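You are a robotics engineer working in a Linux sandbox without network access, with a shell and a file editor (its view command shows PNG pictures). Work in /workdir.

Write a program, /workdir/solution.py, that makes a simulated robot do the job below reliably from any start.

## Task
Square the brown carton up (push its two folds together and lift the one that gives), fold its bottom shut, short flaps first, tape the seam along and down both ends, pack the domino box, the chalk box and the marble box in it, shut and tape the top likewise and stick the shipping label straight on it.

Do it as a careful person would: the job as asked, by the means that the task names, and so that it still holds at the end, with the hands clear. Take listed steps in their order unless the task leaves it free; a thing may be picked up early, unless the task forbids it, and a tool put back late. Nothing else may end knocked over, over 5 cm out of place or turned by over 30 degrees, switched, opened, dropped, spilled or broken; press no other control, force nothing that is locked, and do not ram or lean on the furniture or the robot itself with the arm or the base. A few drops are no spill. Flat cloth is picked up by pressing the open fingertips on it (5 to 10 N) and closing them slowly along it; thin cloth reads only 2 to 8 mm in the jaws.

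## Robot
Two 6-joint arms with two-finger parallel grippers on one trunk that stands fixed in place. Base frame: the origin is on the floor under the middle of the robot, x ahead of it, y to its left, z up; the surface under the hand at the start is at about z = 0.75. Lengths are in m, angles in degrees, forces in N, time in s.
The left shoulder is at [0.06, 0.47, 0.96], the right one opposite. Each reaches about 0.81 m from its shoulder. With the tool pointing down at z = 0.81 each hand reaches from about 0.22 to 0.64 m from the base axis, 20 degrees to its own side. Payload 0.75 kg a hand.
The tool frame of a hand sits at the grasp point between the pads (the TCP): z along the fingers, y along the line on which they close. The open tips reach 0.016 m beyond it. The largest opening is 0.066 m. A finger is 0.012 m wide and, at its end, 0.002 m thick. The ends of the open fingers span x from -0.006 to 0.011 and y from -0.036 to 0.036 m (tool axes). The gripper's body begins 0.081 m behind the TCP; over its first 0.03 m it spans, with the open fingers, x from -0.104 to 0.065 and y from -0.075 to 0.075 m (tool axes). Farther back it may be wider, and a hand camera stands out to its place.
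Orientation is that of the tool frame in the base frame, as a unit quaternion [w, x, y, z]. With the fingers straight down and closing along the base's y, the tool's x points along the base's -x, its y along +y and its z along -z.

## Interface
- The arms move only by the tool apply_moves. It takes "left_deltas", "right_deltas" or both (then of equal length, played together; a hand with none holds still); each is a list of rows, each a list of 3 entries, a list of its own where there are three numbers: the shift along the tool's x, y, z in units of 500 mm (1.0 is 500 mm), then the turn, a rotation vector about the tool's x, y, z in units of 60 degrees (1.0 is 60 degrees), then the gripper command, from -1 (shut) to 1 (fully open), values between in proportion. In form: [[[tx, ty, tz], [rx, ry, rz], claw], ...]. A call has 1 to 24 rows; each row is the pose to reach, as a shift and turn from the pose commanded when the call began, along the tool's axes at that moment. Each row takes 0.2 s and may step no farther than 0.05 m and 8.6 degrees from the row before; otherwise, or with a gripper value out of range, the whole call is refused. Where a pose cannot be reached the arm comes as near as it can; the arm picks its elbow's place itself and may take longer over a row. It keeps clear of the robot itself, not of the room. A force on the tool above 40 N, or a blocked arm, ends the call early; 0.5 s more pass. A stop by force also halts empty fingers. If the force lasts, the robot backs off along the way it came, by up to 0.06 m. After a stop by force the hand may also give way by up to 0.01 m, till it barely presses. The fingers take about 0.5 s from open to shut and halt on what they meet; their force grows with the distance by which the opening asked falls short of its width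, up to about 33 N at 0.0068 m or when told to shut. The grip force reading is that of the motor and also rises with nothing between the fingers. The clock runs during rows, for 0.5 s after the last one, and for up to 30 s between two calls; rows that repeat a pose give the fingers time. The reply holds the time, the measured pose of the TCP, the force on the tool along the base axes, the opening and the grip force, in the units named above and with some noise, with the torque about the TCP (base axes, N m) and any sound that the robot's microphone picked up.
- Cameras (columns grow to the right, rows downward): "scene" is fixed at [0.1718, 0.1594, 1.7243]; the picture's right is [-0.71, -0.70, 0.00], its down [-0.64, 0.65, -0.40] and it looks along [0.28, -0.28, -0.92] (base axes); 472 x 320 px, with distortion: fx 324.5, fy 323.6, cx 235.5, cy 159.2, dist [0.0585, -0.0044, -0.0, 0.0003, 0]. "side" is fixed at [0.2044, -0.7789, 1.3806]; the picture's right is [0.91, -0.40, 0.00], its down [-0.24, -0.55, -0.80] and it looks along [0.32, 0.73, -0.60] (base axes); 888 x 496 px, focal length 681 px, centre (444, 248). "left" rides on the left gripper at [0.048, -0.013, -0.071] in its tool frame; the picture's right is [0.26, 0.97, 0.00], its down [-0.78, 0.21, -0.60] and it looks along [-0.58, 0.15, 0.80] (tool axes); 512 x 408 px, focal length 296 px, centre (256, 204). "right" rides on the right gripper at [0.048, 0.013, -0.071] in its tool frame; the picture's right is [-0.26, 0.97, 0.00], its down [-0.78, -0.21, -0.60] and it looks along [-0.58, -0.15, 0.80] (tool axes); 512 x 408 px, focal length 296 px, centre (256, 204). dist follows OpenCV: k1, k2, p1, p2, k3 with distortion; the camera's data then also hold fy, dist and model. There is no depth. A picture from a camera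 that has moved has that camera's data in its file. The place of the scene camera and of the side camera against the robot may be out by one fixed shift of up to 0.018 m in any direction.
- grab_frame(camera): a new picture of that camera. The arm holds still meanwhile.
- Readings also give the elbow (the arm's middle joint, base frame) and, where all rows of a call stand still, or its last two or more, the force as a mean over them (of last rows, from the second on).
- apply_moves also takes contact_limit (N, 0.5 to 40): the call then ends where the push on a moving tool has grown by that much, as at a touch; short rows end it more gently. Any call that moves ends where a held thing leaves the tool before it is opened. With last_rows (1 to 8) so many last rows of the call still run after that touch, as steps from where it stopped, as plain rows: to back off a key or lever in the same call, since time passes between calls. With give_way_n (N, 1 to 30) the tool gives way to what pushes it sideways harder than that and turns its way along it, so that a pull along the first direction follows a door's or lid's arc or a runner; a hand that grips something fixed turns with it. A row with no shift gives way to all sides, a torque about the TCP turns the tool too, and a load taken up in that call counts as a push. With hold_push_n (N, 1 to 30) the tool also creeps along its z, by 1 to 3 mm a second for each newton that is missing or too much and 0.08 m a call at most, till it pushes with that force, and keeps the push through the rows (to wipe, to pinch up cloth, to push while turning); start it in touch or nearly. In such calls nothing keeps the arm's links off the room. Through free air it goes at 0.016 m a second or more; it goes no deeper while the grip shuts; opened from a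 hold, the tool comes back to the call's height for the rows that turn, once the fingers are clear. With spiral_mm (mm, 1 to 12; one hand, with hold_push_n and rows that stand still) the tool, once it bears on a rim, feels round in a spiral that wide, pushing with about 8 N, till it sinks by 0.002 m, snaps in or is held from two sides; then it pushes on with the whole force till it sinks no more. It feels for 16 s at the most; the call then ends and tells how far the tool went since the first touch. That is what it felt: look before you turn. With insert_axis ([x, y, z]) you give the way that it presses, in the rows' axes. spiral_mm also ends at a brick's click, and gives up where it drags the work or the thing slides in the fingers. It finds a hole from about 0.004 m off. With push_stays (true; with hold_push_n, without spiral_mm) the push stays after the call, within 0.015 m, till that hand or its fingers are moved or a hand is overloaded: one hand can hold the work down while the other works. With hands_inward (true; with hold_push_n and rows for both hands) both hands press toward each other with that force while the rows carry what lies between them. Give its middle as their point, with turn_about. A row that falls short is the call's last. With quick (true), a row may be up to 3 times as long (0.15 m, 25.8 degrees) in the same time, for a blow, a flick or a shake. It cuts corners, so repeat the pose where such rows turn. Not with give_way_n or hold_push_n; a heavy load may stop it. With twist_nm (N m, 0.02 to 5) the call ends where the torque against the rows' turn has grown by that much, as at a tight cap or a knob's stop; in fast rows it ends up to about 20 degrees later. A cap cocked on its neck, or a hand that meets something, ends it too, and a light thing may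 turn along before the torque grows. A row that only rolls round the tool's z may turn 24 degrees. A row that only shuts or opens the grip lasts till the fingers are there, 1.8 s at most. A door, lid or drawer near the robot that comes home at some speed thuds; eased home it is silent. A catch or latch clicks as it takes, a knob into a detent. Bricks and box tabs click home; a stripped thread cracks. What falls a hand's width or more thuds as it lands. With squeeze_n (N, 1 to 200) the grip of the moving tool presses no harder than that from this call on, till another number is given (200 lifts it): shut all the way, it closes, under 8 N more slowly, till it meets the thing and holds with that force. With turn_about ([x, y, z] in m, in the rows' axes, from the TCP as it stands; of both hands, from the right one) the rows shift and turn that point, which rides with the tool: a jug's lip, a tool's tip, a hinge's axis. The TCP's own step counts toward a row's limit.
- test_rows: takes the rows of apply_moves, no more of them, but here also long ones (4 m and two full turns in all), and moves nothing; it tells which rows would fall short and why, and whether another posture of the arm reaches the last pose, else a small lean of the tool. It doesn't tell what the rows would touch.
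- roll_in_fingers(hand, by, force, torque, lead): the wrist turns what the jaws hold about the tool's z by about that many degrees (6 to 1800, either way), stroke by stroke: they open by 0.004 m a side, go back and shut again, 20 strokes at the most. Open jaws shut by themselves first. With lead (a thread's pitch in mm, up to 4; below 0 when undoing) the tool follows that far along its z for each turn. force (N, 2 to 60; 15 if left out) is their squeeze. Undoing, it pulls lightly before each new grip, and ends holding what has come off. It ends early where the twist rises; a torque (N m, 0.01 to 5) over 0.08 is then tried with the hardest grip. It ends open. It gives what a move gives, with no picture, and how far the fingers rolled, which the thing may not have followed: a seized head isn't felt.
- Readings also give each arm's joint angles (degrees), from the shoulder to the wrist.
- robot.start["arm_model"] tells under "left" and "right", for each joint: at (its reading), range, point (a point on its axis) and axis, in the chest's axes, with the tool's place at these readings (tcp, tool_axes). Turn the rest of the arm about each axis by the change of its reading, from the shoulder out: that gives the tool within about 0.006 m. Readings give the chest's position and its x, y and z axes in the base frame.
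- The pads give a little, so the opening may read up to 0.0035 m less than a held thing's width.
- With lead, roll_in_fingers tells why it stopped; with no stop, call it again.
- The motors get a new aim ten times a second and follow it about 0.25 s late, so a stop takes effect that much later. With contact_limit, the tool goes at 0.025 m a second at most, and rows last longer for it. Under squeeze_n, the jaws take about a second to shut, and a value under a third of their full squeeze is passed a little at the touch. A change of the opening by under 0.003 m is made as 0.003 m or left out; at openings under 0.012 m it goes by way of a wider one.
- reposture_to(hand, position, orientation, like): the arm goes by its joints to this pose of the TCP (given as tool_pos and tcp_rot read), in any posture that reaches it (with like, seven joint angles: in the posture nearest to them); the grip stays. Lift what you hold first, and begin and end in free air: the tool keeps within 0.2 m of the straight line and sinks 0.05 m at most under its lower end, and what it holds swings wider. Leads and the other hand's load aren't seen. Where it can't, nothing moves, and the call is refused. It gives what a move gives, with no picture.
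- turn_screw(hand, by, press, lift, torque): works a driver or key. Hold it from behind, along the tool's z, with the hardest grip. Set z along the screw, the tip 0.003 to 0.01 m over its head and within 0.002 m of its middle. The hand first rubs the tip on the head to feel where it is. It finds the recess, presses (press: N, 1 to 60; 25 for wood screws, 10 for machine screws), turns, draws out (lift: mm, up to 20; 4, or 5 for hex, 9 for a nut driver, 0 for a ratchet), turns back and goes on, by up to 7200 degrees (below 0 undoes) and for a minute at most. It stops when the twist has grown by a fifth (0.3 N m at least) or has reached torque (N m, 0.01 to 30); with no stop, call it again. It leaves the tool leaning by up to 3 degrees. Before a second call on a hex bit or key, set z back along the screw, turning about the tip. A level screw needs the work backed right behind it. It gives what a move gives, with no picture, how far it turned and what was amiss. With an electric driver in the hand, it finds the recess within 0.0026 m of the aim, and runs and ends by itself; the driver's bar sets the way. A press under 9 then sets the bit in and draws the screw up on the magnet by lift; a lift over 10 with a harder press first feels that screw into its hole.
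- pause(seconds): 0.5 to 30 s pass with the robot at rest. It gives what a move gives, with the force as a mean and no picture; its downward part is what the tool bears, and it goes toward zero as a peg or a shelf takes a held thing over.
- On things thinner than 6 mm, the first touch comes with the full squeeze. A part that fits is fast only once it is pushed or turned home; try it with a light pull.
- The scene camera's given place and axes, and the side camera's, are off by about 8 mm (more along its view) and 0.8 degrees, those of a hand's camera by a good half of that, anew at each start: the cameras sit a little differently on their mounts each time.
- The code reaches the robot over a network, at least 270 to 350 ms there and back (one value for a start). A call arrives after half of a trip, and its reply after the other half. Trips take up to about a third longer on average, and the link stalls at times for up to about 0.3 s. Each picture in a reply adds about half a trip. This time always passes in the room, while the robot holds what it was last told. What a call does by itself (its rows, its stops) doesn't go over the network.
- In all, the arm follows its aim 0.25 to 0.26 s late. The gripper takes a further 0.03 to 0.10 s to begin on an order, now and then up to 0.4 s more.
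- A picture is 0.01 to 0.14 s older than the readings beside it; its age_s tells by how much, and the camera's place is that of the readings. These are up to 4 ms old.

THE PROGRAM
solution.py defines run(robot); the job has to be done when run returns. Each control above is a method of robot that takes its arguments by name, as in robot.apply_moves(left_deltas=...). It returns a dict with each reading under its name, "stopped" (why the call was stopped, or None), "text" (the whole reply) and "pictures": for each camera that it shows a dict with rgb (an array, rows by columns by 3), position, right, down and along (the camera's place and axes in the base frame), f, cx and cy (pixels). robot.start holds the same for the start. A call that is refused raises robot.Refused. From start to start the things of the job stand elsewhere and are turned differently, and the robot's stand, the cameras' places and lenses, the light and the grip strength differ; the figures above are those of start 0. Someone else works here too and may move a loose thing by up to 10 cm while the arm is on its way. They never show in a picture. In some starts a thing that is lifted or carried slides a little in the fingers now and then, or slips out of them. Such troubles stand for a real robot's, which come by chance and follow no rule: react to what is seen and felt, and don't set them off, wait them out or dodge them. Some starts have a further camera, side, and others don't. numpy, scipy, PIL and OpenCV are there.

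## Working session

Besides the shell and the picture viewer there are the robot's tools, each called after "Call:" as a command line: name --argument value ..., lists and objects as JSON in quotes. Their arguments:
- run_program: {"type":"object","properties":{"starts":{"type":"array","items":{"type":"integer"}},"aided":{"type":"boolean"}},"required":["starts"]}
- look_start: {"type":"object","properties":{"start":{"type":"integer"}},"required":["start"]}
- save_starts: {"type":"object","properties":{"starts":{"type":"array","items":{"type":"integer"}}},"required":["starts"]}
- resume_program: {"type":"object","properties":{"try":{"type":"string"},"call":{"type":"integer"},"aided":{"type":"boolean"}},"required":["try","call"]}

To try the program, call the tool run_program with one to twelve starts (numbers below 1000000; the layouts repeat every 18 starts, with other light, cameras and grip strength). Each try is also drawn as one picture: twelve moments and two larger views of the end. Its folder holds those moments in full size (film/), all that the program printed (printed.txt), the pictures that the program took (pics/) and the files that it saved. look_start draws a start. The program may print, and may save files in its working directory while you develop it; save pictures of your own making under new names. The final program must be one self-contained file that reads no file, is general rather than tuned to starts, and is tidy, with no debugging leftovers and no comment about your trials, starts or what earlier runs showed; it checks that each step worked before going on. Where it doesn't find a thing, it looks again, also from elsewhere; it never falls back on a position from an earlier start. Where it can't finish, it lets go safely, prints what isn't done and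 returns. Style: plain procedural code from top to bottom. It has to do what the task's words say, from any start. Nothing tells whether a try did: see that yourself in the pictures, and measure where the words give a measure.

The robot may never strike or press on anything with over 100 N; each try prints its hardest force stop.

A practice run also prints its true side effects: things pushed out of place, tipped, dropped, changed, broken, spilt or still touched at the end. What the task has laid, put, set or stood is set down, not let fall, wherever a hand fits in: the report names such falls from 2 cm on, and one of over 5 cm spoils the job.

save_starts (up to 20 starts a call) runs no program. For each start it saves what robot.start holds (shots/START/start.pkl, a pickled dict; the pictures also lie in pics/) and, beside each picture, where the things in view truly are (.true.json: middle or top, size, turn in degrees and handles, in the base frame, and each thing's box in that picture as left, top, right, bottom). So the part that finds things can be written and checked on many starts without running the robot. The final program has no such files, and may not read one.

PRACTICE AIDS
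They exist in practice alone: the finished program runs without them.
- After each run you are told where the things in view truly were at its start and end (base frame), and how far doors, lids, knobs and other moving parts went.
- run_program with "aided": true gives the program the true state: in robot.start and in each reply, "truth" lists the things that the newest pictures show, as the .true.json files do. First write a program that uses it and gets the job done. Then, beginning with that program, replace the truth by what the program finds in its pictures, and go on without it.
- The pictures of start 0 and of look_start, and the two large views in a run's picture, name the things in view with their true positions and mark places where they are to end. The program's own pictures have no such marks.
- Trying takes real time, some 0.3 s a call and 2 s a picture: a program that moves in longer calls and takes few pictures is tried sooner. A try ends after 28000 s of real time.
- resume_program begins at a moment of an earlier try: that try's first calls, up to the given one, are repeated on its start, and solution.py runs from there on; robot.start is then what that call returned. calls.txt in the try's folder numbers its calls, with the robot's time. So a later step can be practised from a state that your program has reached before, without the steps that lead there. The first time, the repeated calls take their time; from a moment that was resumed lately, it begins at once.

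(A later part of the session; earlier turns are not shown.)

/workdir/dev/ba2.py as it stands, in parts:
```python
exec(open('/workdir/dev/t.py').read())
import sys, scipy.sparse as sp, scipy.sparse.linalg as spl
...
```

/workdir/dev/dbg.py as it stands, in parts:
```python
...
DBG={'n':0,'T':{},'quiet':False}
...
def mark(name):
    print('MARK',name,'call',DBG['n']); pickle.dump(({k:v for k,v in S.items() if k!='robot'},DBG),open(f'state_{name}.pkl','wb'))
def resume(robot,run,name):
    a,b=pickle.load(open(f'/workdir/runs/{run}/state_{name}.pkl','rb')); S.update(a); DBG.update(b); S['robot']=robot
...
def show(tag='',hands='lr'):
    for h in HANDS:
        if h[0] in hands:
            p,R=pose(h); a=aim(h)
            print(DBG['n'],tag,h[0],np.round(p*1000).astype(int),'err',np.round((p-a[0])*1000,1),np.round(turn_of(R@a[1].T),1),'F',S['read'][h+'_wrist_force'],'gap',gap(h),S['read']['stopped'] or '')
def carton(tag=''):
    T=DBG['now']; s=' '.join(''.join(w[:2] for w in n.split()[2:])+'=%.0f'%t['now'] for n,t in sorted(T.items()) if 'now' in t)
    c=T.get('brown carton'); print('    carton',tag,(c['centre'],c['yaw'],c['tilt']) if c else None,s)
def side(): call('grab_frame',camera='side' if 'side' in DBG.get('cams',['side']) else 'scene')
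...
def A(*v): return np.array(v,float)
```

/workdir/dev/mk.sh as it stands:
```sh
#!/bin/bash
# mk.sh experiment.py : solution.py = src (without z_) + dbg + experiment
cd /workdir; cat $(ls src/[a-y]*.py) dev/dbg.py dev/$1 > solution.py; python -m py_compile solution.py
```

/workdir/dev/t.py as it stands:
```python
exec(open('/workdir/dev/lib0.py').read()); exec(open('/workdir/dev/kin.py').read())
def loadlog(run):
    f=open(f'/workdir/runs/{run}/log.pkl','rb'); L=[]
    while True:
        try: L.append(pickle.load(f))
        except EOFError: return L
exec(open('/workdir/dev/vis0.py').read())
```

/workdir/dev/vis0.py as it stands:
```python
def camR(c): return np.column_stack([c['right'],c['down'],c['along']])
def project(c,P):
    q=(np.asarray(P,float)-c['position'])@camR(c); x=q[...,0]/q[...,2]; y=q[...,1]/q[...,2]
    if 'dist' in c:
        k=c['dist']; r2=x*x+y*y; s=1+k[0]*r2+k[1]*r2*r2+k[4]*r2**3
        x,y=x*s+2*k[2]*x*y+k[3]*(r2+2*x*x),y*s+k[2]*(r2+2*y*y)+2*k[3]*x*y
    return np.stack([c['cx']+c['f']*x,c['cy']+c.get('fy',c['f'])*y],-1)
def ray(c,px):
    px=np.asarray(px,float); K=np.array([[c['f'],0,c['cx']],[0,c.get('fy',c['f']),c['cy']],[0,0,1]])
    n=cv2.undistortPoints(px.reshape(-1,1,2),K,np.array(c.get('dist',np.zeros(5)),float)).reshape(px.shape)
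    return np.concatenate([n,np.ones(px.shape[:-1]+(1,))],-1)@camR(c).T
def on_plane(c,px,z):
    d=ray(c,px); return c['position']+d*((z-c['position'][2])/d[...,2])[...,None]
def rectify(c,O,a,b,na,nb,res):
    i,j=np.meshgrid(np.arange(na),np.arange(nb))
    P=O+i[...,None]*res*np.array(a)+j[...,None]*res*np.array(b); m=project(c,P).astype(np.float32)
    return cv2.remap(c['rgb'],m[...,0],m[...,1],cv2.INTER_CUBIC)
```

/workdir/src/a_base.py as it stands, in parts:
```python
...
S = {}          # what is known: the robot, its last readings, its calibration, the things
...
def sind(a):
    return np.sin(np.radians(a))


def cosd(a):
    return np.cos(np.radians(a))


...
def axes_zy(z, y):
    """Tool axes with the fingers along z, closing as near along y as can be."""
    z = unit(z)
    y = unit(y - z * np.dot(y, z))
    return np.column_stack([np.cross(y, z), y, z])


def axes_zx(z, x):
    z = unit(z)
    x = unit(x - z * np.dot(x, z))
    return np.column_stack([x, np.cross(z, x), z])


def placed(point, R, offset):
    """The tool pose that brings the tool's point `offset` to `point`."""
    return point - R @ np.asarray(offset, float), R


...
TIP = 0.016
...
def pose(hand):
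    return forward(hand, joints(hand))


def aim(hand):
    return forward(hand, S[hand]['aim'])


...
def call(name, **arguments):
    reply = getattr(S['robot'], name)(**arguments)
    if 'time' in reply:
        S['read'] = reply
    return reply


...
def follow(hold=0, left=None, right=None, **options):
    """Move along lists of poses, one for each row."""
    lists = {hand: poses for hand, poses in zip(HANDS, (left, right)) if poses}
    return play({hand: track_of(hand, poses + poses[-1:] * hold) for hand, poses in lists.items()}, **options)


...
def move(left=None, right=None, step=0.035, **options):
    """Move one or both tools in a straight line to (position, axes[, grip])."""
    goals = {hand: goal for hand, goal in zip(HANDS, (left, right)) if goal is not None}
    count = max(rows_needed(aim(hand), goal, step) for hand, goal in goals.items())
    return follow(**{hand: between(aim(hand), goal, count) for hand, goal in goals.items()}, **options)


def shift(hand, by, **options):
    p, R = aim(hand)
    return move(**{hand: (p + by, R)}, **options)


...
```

View /workdir/v/a.png

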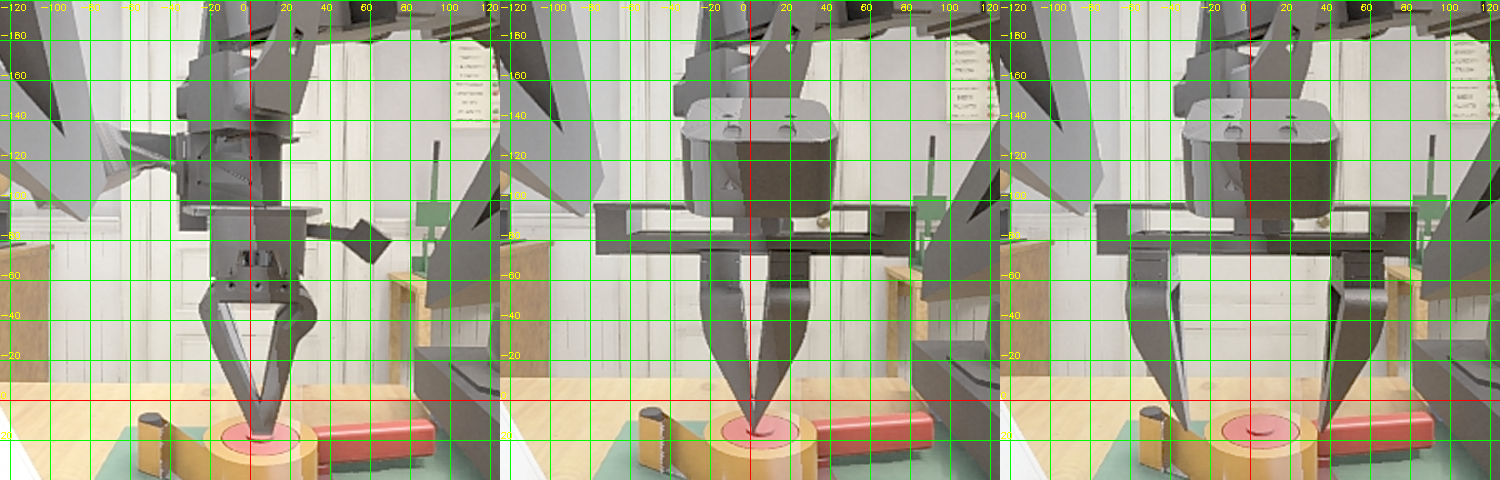

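```bash
cd /workdir
cat > dev/e9.py <<'E'
def run(robot):
    resume(robot,'013_start1','in')
    O=A(0.362,-0.008,0.75); u=Y; v=X
    ramp=lambda t,a,b: float(np.clip((t-a)/(b-a),0,1))
    def both(t):
        uC=-0.11-0.15*cosd(min(t,50))-0.05*ramp(t,50,75) if t<=100 else -0.11-0.15*cosd(50)-0.05+0.15*(cosd(100)-cosd(t))
        uA=uC+0.22+0.15*cosd(t); lam=15+15*ramp(t,30,55)+20*ramp(t,55,90); h=-0.002+0.006*ramp(t,45,55)+0.02*ramp(t,60,90)
        RL=axes_zy(-Z*cosd(lam)-u*sind(lam),u)
        L=(*placed(O+u*(uA+0.002-max(h,0)/np.tan(np.radians(max(t,45))))+Z*h,RL,(0,0,TIP+0.002)),-1)
        mu=28*ramp(t,30,90); RR=axes_zx(-Z*cosd(mu)-u*sind(mu),u)
        pre=u*(0.012-0.008*ramp(t,80,110))-Z*0.009*ramp(t,30,90)
        return L,(*placed(O+u*uC+Z*(0.007+0.15*sind(t)-0.004*ramp(t,30,90))+pre,RR,(0.009,0,0.008)),1)
    for a0,a1,d in((4,10,2),(15,50,5),(53,77,3),(80,100,4)):
        P=[both(t) for t in range(a0,a1+1,d)]; follow(left=[p[0] for p in P],right=[p[1] for p in P]); show(a1); carton()
    mark('a100'); side()
    p,R=aim('left'); move(left=(p+u*0.04+Z*0.08,R)); move(left=(p+u*0.15+Z*0.2,R)); show('free','r'); carton()
    follow(right=[both(t)[1] for t in range(104,136,4)]); show(132,'r'); carton(); side()
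    follow(right=[(both(t)[1][0]+Z*0.011*ramp(-t,-130,-100)-u*0.006,both(t)[1][1]) for t in range(128,100,-4)]); show('back','r'); carton()
    shift('right',-u*0.05+Z*0.01,step=0.01); carton(); shift('right',Z*0.05); carton(); call('pause',seconds=10); carton(); mark('square')
E
dev/mk.sh e9.py
```

```text
(no output)
```

Call:
resume_program --try "013_start1" --call 49 --aided true

```text
start 1: the program ran to its end; ended at 107 s after 13 calls; force stops 0; side effects: none; picture: runs/014_start1/film.png
truly, at the start (base frame, m): domino box middle [0.273, 0.247, 0.773], turned -98.0 degrees; brown carton inside top [0.317, -0.008, 0.828], turned -90.0 degrees; chalk box middle [0.361, 0.214, 0.77], turned -91.0 degrees; marble box middle [0.375, 0.323, 0.778], turned -87.0 degrees; shipping label middle [0.487, 0.228, 0.831], turned -95.0 degrees; brown carton left wall middle [0.362, 0.027, 0.758], turned to 2.0 degrees (shut 90.0, open 0.0); brown carton front bottom flap middle [0.273, -0.009, 0.752], turned to 0.0 degrees (shut 90.0, open 0.0); brown carton left bottom flap middle [0.277, 0.027, 0.758], turned to 0.0 degrees (shut 90.0, open 0.0); brown carton back wall middle [0.363, -0.158, 0.761], turned to 178.0 degrees (shut 90.0, open 0.0); brown carton front top flap middle [0.451, -0.008, 0.752], turned to 0.0 degrees (shut 90.0, open 0.0); brown carton left top flap middle [0.447, 0.028, 0.758], turned to 0.0 degrees (shut 90.0, open 0.0); brown carton back bottom flap middle [0.274, -0.158, 0.761], turned to 0.0 degrees (shut 90.0, open 0.0); brown carton back top flap middle [0.452, -0.157, 0.761], turned to 0.0 degrees (shut 90.0, open 0.0); black packing board middle [0.391, 0.272, 0.753], turned -95.0 degrees; brown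 carton right wall middle [0.363, -0.193, 0.754], turned to 2.0 degrees (shut 90.0, open 0.0); brown carton right bottom flap middle [0.278, -0.194, 0.754], turned to -0.0 degrees (shut 90.0, open 0.0)
truly, at the end (base frame, m): brown carton middle [0.365, -0.025, 0.752], turned -90.0 degrees; domino box middle [0.273, 0.247, 0.773], turned -98.0 degrees; brown carton inside top [0.321, -0.025, 0.828], turned -90.0 degrees; chalk box middle [0.361, 0.214, 0.77], turned -91.0 degrees; marble box middle [0.375, 0.323, 0.778], turned -87.0 degrees; shipping label middle [0.487, 0.228, 0.831], turned -95.0 degrees; red tape gun middle [0.358, -0.391, 0.785], turned 10.0 degrees; brown carton right wall middle [0.365, -0.211, 0.754], turned to 2.0 degrees (shut 90.0, open 0.0); green side board middle [0.359, -0.405, 0.753], turned -90.0 degrees; brown carton left wall middle [0.365, 0.01, 0.758], turned to 2.0 degrees (shut 90.0, open 0.0); brown carton back wall middle [0.365, -0.175, 0.761], turned to 178.0 degrees (shut 90.0, open 0.0); brown carton right bottom flap middle [0.28, -0.21, 0.754], turned to 0.1 degrees (shut 90.0, open 0.0); brown carton right top flap middle [0.45, -0.21, 0.754], turned to 0.1 degrees (shut 90.0, open 0.0); brown carton left bottom flap middle [0.28, 0.01, 0.758], turned to 0.1 degrees (shut 90.0, open 0.0); brown carton back bottom flap middle [0.277, -0.175, 0.761], turned to 0.2 degrees (shut 90.0, open 0.0); brown carton left top flap middle [0.45, 0.01, 0.758], turned to 0.1 degrees (shut 90.0, open 0.0)
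truly, parts that move: brown carton left wall turns from 90 (shut) to 0 (open) degrees: 2 at the start, 2 to 2 on the way, 2 at the end; brown carton front bottom flap turns from 90 (shut) to 0 (open) degrees: 0 at the start, 0 to 0 on the way, 0 at the end; brown carton left bottom flap turns from 90 (shut) to 0 (open) degrees: 0 at the start, 0 to 0.1 on the way, 0.1 at the end; brown carton back wall turns from 90 (shut) to 0 (open) degrees: 178 at the start, 178 to 178 on the way, 178 at the end; brown carton front top flap turns from 90 (shut) to 0 (open) degrees: 0 at the start, 0 to 0 on the way, 0 at the end; brown carton left top flap turns from 90 (shut) to 0 (open) degrees: 0 at the start, 0 to 0.1 on the way, 0.1 at the end; brown carton back bottom flap turns from 90 (shut) to 0 (open) degrees: 0 at the start, 0 to 0.2 on the way, 0.2 at the end; brown carton back top flap turns from 90 (shut) to 0 (open) degrees: 0 at the start, 0 to 0.2 on the way, 0.2 at the end
50 10 l [363 113 764] err [ 0.5  3.9 -1.4] [ 0.5  0.3 -0.1] F [-6.2, 10.1, 4.6] gap 0.0 
50 10 r [ 363 -272  789] err [ 0.9 -8.9 -1.9] [-1.2  0.5 -0.2] F [0.1, -8.4, -6.3] gap 0.0659 
    carton  ([0.363, 0.001, 0.757], -90.0, 3) bawa=178 frbofl=0 lebofl=0 letofl=0 lewa=2 ribofl=-0 ritofl=-0 riwa=2
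51 50 l [364 109 769] err [ 1.7 -2.3  1.8] [-0.1 -0.3 -0.1] F [4.4, -4.3, -3.5] gap 0.0 
51 50 r [ 363 -211  876] err [ 0.6 -1.2 -0.6] [ 0.1  0.2 -0.3] F [-5.5, -4.2, 0.0] gap 0.0659 
    carton  ([0.364, -0.005, 0.752], -90.0, 0) babofl=0 bawa=178 frbofl=0 frtofl=0 lebofl=0 letofl=0 lewa=2 ribofl=0 ritofl=0 riwa=2
52 77 l [362   0 776] err [-0.4 -0.1 -2.9] [ 0.2  0.1 -0.4] F [-4.8, 5.5, 2.5] gap 0.0 
52 77 r [ 363 -259  906] err [ 0.9 -1.4  2.2] [ 0.2 -0.  -0.3] F [-4.6, -3.7, -1.3] gap 0.0659 
    carton  ([0.365, -0.025, 0.752], -90.0, 0) bawa=178 frbofl=0 frtofl=0 lebofl=0 letofl=0 lewa=2 ribofl=0 ritofl=0 riwa=2
53 100 l [361 -49 784] err [-0.6  1.  -1.9] [ 0.1  0.1 -0. ] F [-3.9, 6.0, 3.7] gap 0.0 
53 100 r [ 363 -260  904] err [0.6 2.  1.5] [ 0.2 -0.1  0. ] F [0.7, 1.2, 3.3] gap 0.0659 
    carton  ([0.365, -0.025, 0.752], -90.0, 0) babofl=0 batofl=0 bawa=178 frbofl=0 frtofl=0 lebofl=0 letofl=0 lewa=2 riwa=2
MARK a100 call 53
56 free r [ 362 -261  903] err [-0.   1.4  0.3] [0.2 0.  0. ] F [-0.1, 0.2, 2.3] gap 0.0659 
    carton  ([0.365, -0.025, 0.752], -90.0, 0) babofl=0 batofl=0 bawa=178 lebofl=0 lewa=2 ribofl=0 ritofl=0 riwa=2
57 132 r [ 361 -190  866] err [-1.1 -0.  -1.2] [ 0.1  0.4 -0.1] F [-5.0, -6.4, 0.0] gap 0.0659 
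    carton  ([0.365, -0.025, 0.752], -90.0, 0) babofl=0 batofl=0 bawa=178 frbofl=0 frtofl=0 lewa=2 ribofl=0 ritofl=0 riwa=2
59 back r [ 362 -256  912] err [0.3 2.5 2.1] [ 0.2 -0.2  0.2] F [6.3, 5.7, -0.5] gap 0.0659 
    carton  ([0.365, -0.025, 0.752], -90.0, 0) babofl=0 batofl=0 bawa=178 lebofl=0 lewa=2 ribofl=0 ritofl=0 riwa=2
    carton  ([0.365, -0.025, 0.752], -90.0, 0) babofl=0 batofl=0 bawa=178 lebofl=0 lewa=2 ribofl=0 ritofl=0 riwa=2
    carton  ([0.365, -0.025, 0.752], -90.0, 0) babofl=0 bawa=178 lebofl=0 letofl=0 lewa=2 ribofl=0 ritofl=0 riwa=2
    carton  ([0.365, -0.025, 0.752], -90.0, 0) babofl=0 bawa=178 lebofl=0 letofl=0 lewa=2 ribofl=0 ritofl=0 riwa=2
MARK square call 62
```

```bash
cd /workdir; cat > dev/e10.py <<'E'
def th():
    T=DBG['now']; w=[T[n]['now'] for n in('brown carton left wall','brown carton right wall') if n in T]
    b=T.get('brown carton right wall'); return '%.1f'%w[0] if w else '?', b['pivot'][2] if b else None
def run(robot):
    resume(robot,'013_start1','down'); DBG['quiet']=True
    O=A(0.362,-0.008,0.75); u=Y; v=X
    for lam,mu in((15,0),(15,-17),(27,0),(27,-17)):
        RL=axes_zy(-Z*cosd(lam)-u*sind(lam),u); RR=axes_zx(-Z*cosd(mu)-u*sind(mu),u)
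        tipL=lambda du,z: (*placed(O+u*du+Z*z,RL,(0,0,TIP+0.002)),-1)
        tipR=lambda du,z: (*placed(O+u*du+Z*z,RR,(0.007,0,TIP)),1)
        move(left=tipL(0.122,0.012),right=tipR(-0.275,0.015),step=0.02)
        move(left=tipL(0.120,-0.002),right=tipR(-0.27,0.003),step=0.008)
        move(left=tipL(0.105,-0.002),right=tipR(-0.255,0.003),step=0.005)
        for pre,z in((0.255,0.02),(0.253,0.04),(0.247,0.04),(0.241,0.04),(0.235,0.04)):
            move(right=tipR(-pre,z),step=0.005,hold=3)
            print(lam,mu,pre,z,th(),'L',np.round((pose('left')[0]-aim('left')[0])*1000),S['read']['left_wrist_force'],'R',np.round((pose('right')[0]-aim('right')[0])*1000),S['read']['right_wrist_force'])
            if th()[0]!='?' and float(th()[0])>8: break
        move(right=tipR(-0.255,0.004),step=0.005); move(right=tipR(-0.272,0.004),step=0.008)
        b=DBG['now'].get('brown carton right wall'); print('   end',th(),b and b['pivot'])
E
dev/mk.sh e10.py
```

```text
(no output)
```

Call:
resume_program --try "013_start1" --call 48 --aided true

```text
start 1: the program ran to its end; ended at 142 s after 37 calls; force stops 0; side effects: parcel gun mat is still touched; parcel is still touched; picture: runs/015_start1/film.png
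truly, at the start (base frame, m): domino box middle [0.273, 0.247, 0.773], turned -98.0 degrees; brown carton inside top [0.317, -0.008, 0.828], turned -90.0 degrees; chalk box middle [0.361, 0.214, 0.77], turned -91.0 degrees; marble box middle [0.375, 0.323, 0.778], turned -87.0 degrees; shipping label middle [0.487, 0.228, 0.831], turned -95.0 degrees; brown carton left wall middle [0.362, 0.027, 0.758], turned to 2.0 degrees (shut 90.0, open 0.0); brown carton front bottom flap middle [0.273, -0.009, 0.752], turned to 0.0 degrees (shut 90.0, open 0.0); brown carton left bottom flap middle [0.277, 0.027, 0.758], turned to 0.0 degrees (shut 90.0, open 0.0); brown carton back wall middle [0.363, -0.158, 0.761], turned to 178.0 degrees (shut 90.0, open 0.0); brown carton front top flap middle [0.451, -0.008, 0.752], turned to 0.0 degrees (shut 90.0, open 0.0); brown carton left top flap middle [0.447, 0.028, 0.758], turned to 0.0 degrees (shut 90.0, open 0.0); brown carton back bottom flap middle [0.274, -0.158, 0.761], turned to 0.0 degrees (shut 90.0, open 0.0); brown carton back top flap middle [0.452, -0.157, 0.761], turned to 0.0 degrees (shut 90.0, open 0.0); black packing board middle [0.391, 0.272, 0.753], turned -95.0 degrees; brown carton right wall middle [0.363, -0.193, 0.754], turned to 2.0 degrees (shut 90.0, open 0.0); brown carton right bottom flap middle [0.278, -0.194, 0.754], turned to -0.0 degrees (shut 90.0, open 0.0)
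truly, at the end (base frame, m): brown carton middle [0.371, -0.007, 0.753], turned -89.0 degrees; domino box middle [0.273, 0.247, 0.773], turned -98.0 degrees; brown carton inside top [0.326, -0.008, 0.83], turned -89.0 degrees; chalk box middle [0.361, 0.214, 0.77], turned -91.0 degrees; marble box middle [0.375, 0.323, 0.778], turned -87.0 degrees; shipping label middle [0.487, 0.228, 0.831], turned -95.0 degrees; brown carton left wall middle [0.37, 0.028, 0.76], turned to 2.0 degrees (shut 90.0, open 0.0); red tape gun middle [0.358, -0.389, 0.785], turned 10.0 degrees; brown carton left bottom flap middle [0.286, 0.027, 0.76], turned to -0.1 degrees (shut 90.0, open 0.0); green side board middle [0.359, -0.403, 0.753], turned -90.0 degrees; brown carton right bottom flap middle [0.289, -0.193, 0.754], turned to 0.4 degrees (shut 90.0, open 0.0); brown carton left top flap middle [0.455, 0.03, 0.76], turned to 0.0 degrees (shut 90.0, open 0.0); brown carton back wall middle [0.373, -0.157, 0.76], turned to 178.0 degrees (shut 90.0, open 0.0); brown carton front bottom flap middle [0.282, -0.008, 0.753], turned to 0.5 degrees (shut 90.0, open 0.0); brown carton back bottom flap middle [0.285, -0.158, 0.76], turned to -0.0 degrees (shut 90.0, open 0.0); brown carton front top flap middle [0.46, -0.005, 0.753], turned to 0.3 degrees (shut 90.0, open 0.0)
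truly, parts that move: brown carton left wall turns from 90 (shut) to 0 (open) degrees: 2 at the start, 2 to 15.1 on the way, 2 at the end; brown carton front bottom flap turns from 90 (shut) to 0 (open) degrees: 0 at the start, 0 to 0.5 on the way, 0.5 at the end; brown carton left bottom flap turns from 90 (shut) to 0 (open) degrees: 0 at the start, -0.1 to 0 on the way, -0.1 at the end; brown carton back wall turns from 90 (shut) to 0 (open) degrees: 178 at the start, 164.9 to 178 on the way, 178 at the end; brown carton front top flap turns from 90 (shut) to 0 (open) degrees: 0 at the start, 0 to 0.3 on the way, 0.3 at the end; brown carton left top flap turns from 90 (shut) to 0 (open) degrees: 0 at the start, 0 to 0 on the way, 0 at the end; brown carton back bottom flap turns from 90 (shut) to 0 (open) degrees: 0 at the start, 0 to 0 on the way, -0 at the end; brown carton back top flap turns from 90 (shut) to 0 (open) degrees: 0 at the start, 0 to 0 on the way, 0 at the end
15 0 0.255 0.02 ('2.0', 0.76) L [ 1.  6. -1.] [-7.1, 14.4, 7.1] R [ 1. -7. -2.] [0.2, -8.6, -4.8]
15 0 0.253 0.04 ('2.0', 0.771) L [ 1.  6. -1.] [-5.0, 13.7, 6.1] R [ 1. -8. -2.] [0.9, -8.6, -4.4]
15 0 0.247 0.04 ('2.0', 0.772) L [ 2.  6. -1.] [-5.1, 14.0, 9.3] R [  3. -13.  -1.] [-4.9, -17.1, 1.8]
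15 0 0.241 0.04 ('2.1', 0.771) L [ 2.  7. -2.] [-5.3, 16.5, 10.1] R [  3. -18.  -3.] [-4.8, -21.9, 2.5]
15 0 0.235 0.04 ('2.1', 0.77) L [ 4.  8. -2.] [-4.5, 17.0, 12.8] R [  4. -23.  -4.] [-5.6, -26.4, 3.3]
   end ('2.0', 0.753) [0.365, -0.118, 0.753]
15 -17 0.255 0.02 ('2.0', 0.765) L [ 1.  6. -1.] [-6.1, 14.9, 7.3] R [ 2. -5. -2.] [0.8, -8.1, -4.0]
15 -17 0.253 0.04 ('2.0', 0.777) L [ 1.  6. -1.] [-5.9, 14.8, 6.7] R [ 1. -6. -2.] [0.3, -8.8, -4.9]
15 -17 0.247 0.04 ('2.0', 0.777) L [ 2.  6. -1.] [-5.8, 14.5, 9.2] R [  2. -12.  -1.] [-3.9, -16.8, 1.1]
15 -17 0.241 0.04 ('2.0', 0.775) L [ 2.  7. -1.] [-5.7, 15.5, 9.9] R [  4. -17.  -5.] [-4.8, -22.9, 3.9]
15 -17 0.235 0.04 ('2.0', 0.774) L [ 3.  8. -2.] [-6.1, 17.6, 13.0] R [  5. -22.  -5.] [-4.5, -28.8, 4.2]
   end ('2.0', 0.753) [0.367, -0.117, 0.753]
27 0 0.255 0.02 ('2.0', 0.762) L [ 2.  5. -1.] [-3.5, 12.4, 5.6] R [ 1. -7. -1.] [-0.1, -7.7, -5.9]
27 0 0.253 0.04 ('2.0', 0.774) L [ 2.  5. -1.] [-4.1, 12.1, 5.0] R [ 1. -7. -2.] [-0.7, -7.8, -4.4]
27 0 0.247 0.04 ('2.0', 0.774) L [ 2.  5. -1.] [-5.0, 13.6, 8.1] R [  2. -13.  -1.] [-4.8, -16.1, 2.2]
27 0 0.241 0.04 ('14.8', 0.754) L [ 2.  5. -1.] [-4.8, 15.0, 9.5] R [  2. -17.  -2.] [-4.5, -20.8, 3.5]
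   end ('2.0', 0.753) [0.368, -0.119, 0.753]
27 -17 0.255 0.02 ('2.0', 0.762) L [ 3.  5. -1.] [-6.4, 14.1, 7.0] R [ 3. -6. -1.] [2.4, -8.3, -5.0]
27 -17 0.253 0.04 ('2.0', 0.773) L [ 3.  5. -1.] [-4.8, 12.6, 6.5] R [ 1. -7. -2.] [0.4, -8.5, -4.6]
27 -17 0.247 0.04 ('15.1', 0.754) L [ 3.  5. -1.] [-5.9, 14.6, 8.7] R [  1. -10.  -1.] [-3.0, -14.2, 1.4]
   end ('2.0', 0.753) [0.373, -0.117, 0.753]
```

```bash
cd /workdir
cat > /tmp/a.py <<'E'
exec(open('/workdir/dev/t.py').read())
import json
ims=[]
for k in range(18):
    s=pickle.load(open(f'shots/{k}/start.pkl','rb')); c=s['pictures']['scene']
    im=rectify(c,np.array([0.9,0.55,0.76]),-Y,-X,390,250,0.0032)
    for x in(0.2,0.4,0.6,0.8): cv2.line(im,(0,int((0.9-x)/0.0032)),(8,int((0.9-x)/0.0032)),(255,255,0),1); cv2.line(im,(168,int((0.9-x)/0.0032)),(176,int((0.9-x)/0.0032)),(255,255,0),1)
    cv2.putText(im,str(k),(10,20),0,0.7,(255,0,0),2); ims.append(im)
ims+=[0*im]*2
cv2.imwrite('v/a.png',np.vstack([np.hstack(ims[i:i+4]) for i in range(0,20,4)])[:,:,::-1])
E
python /tmp/a.py
```

```text
(no output)
```

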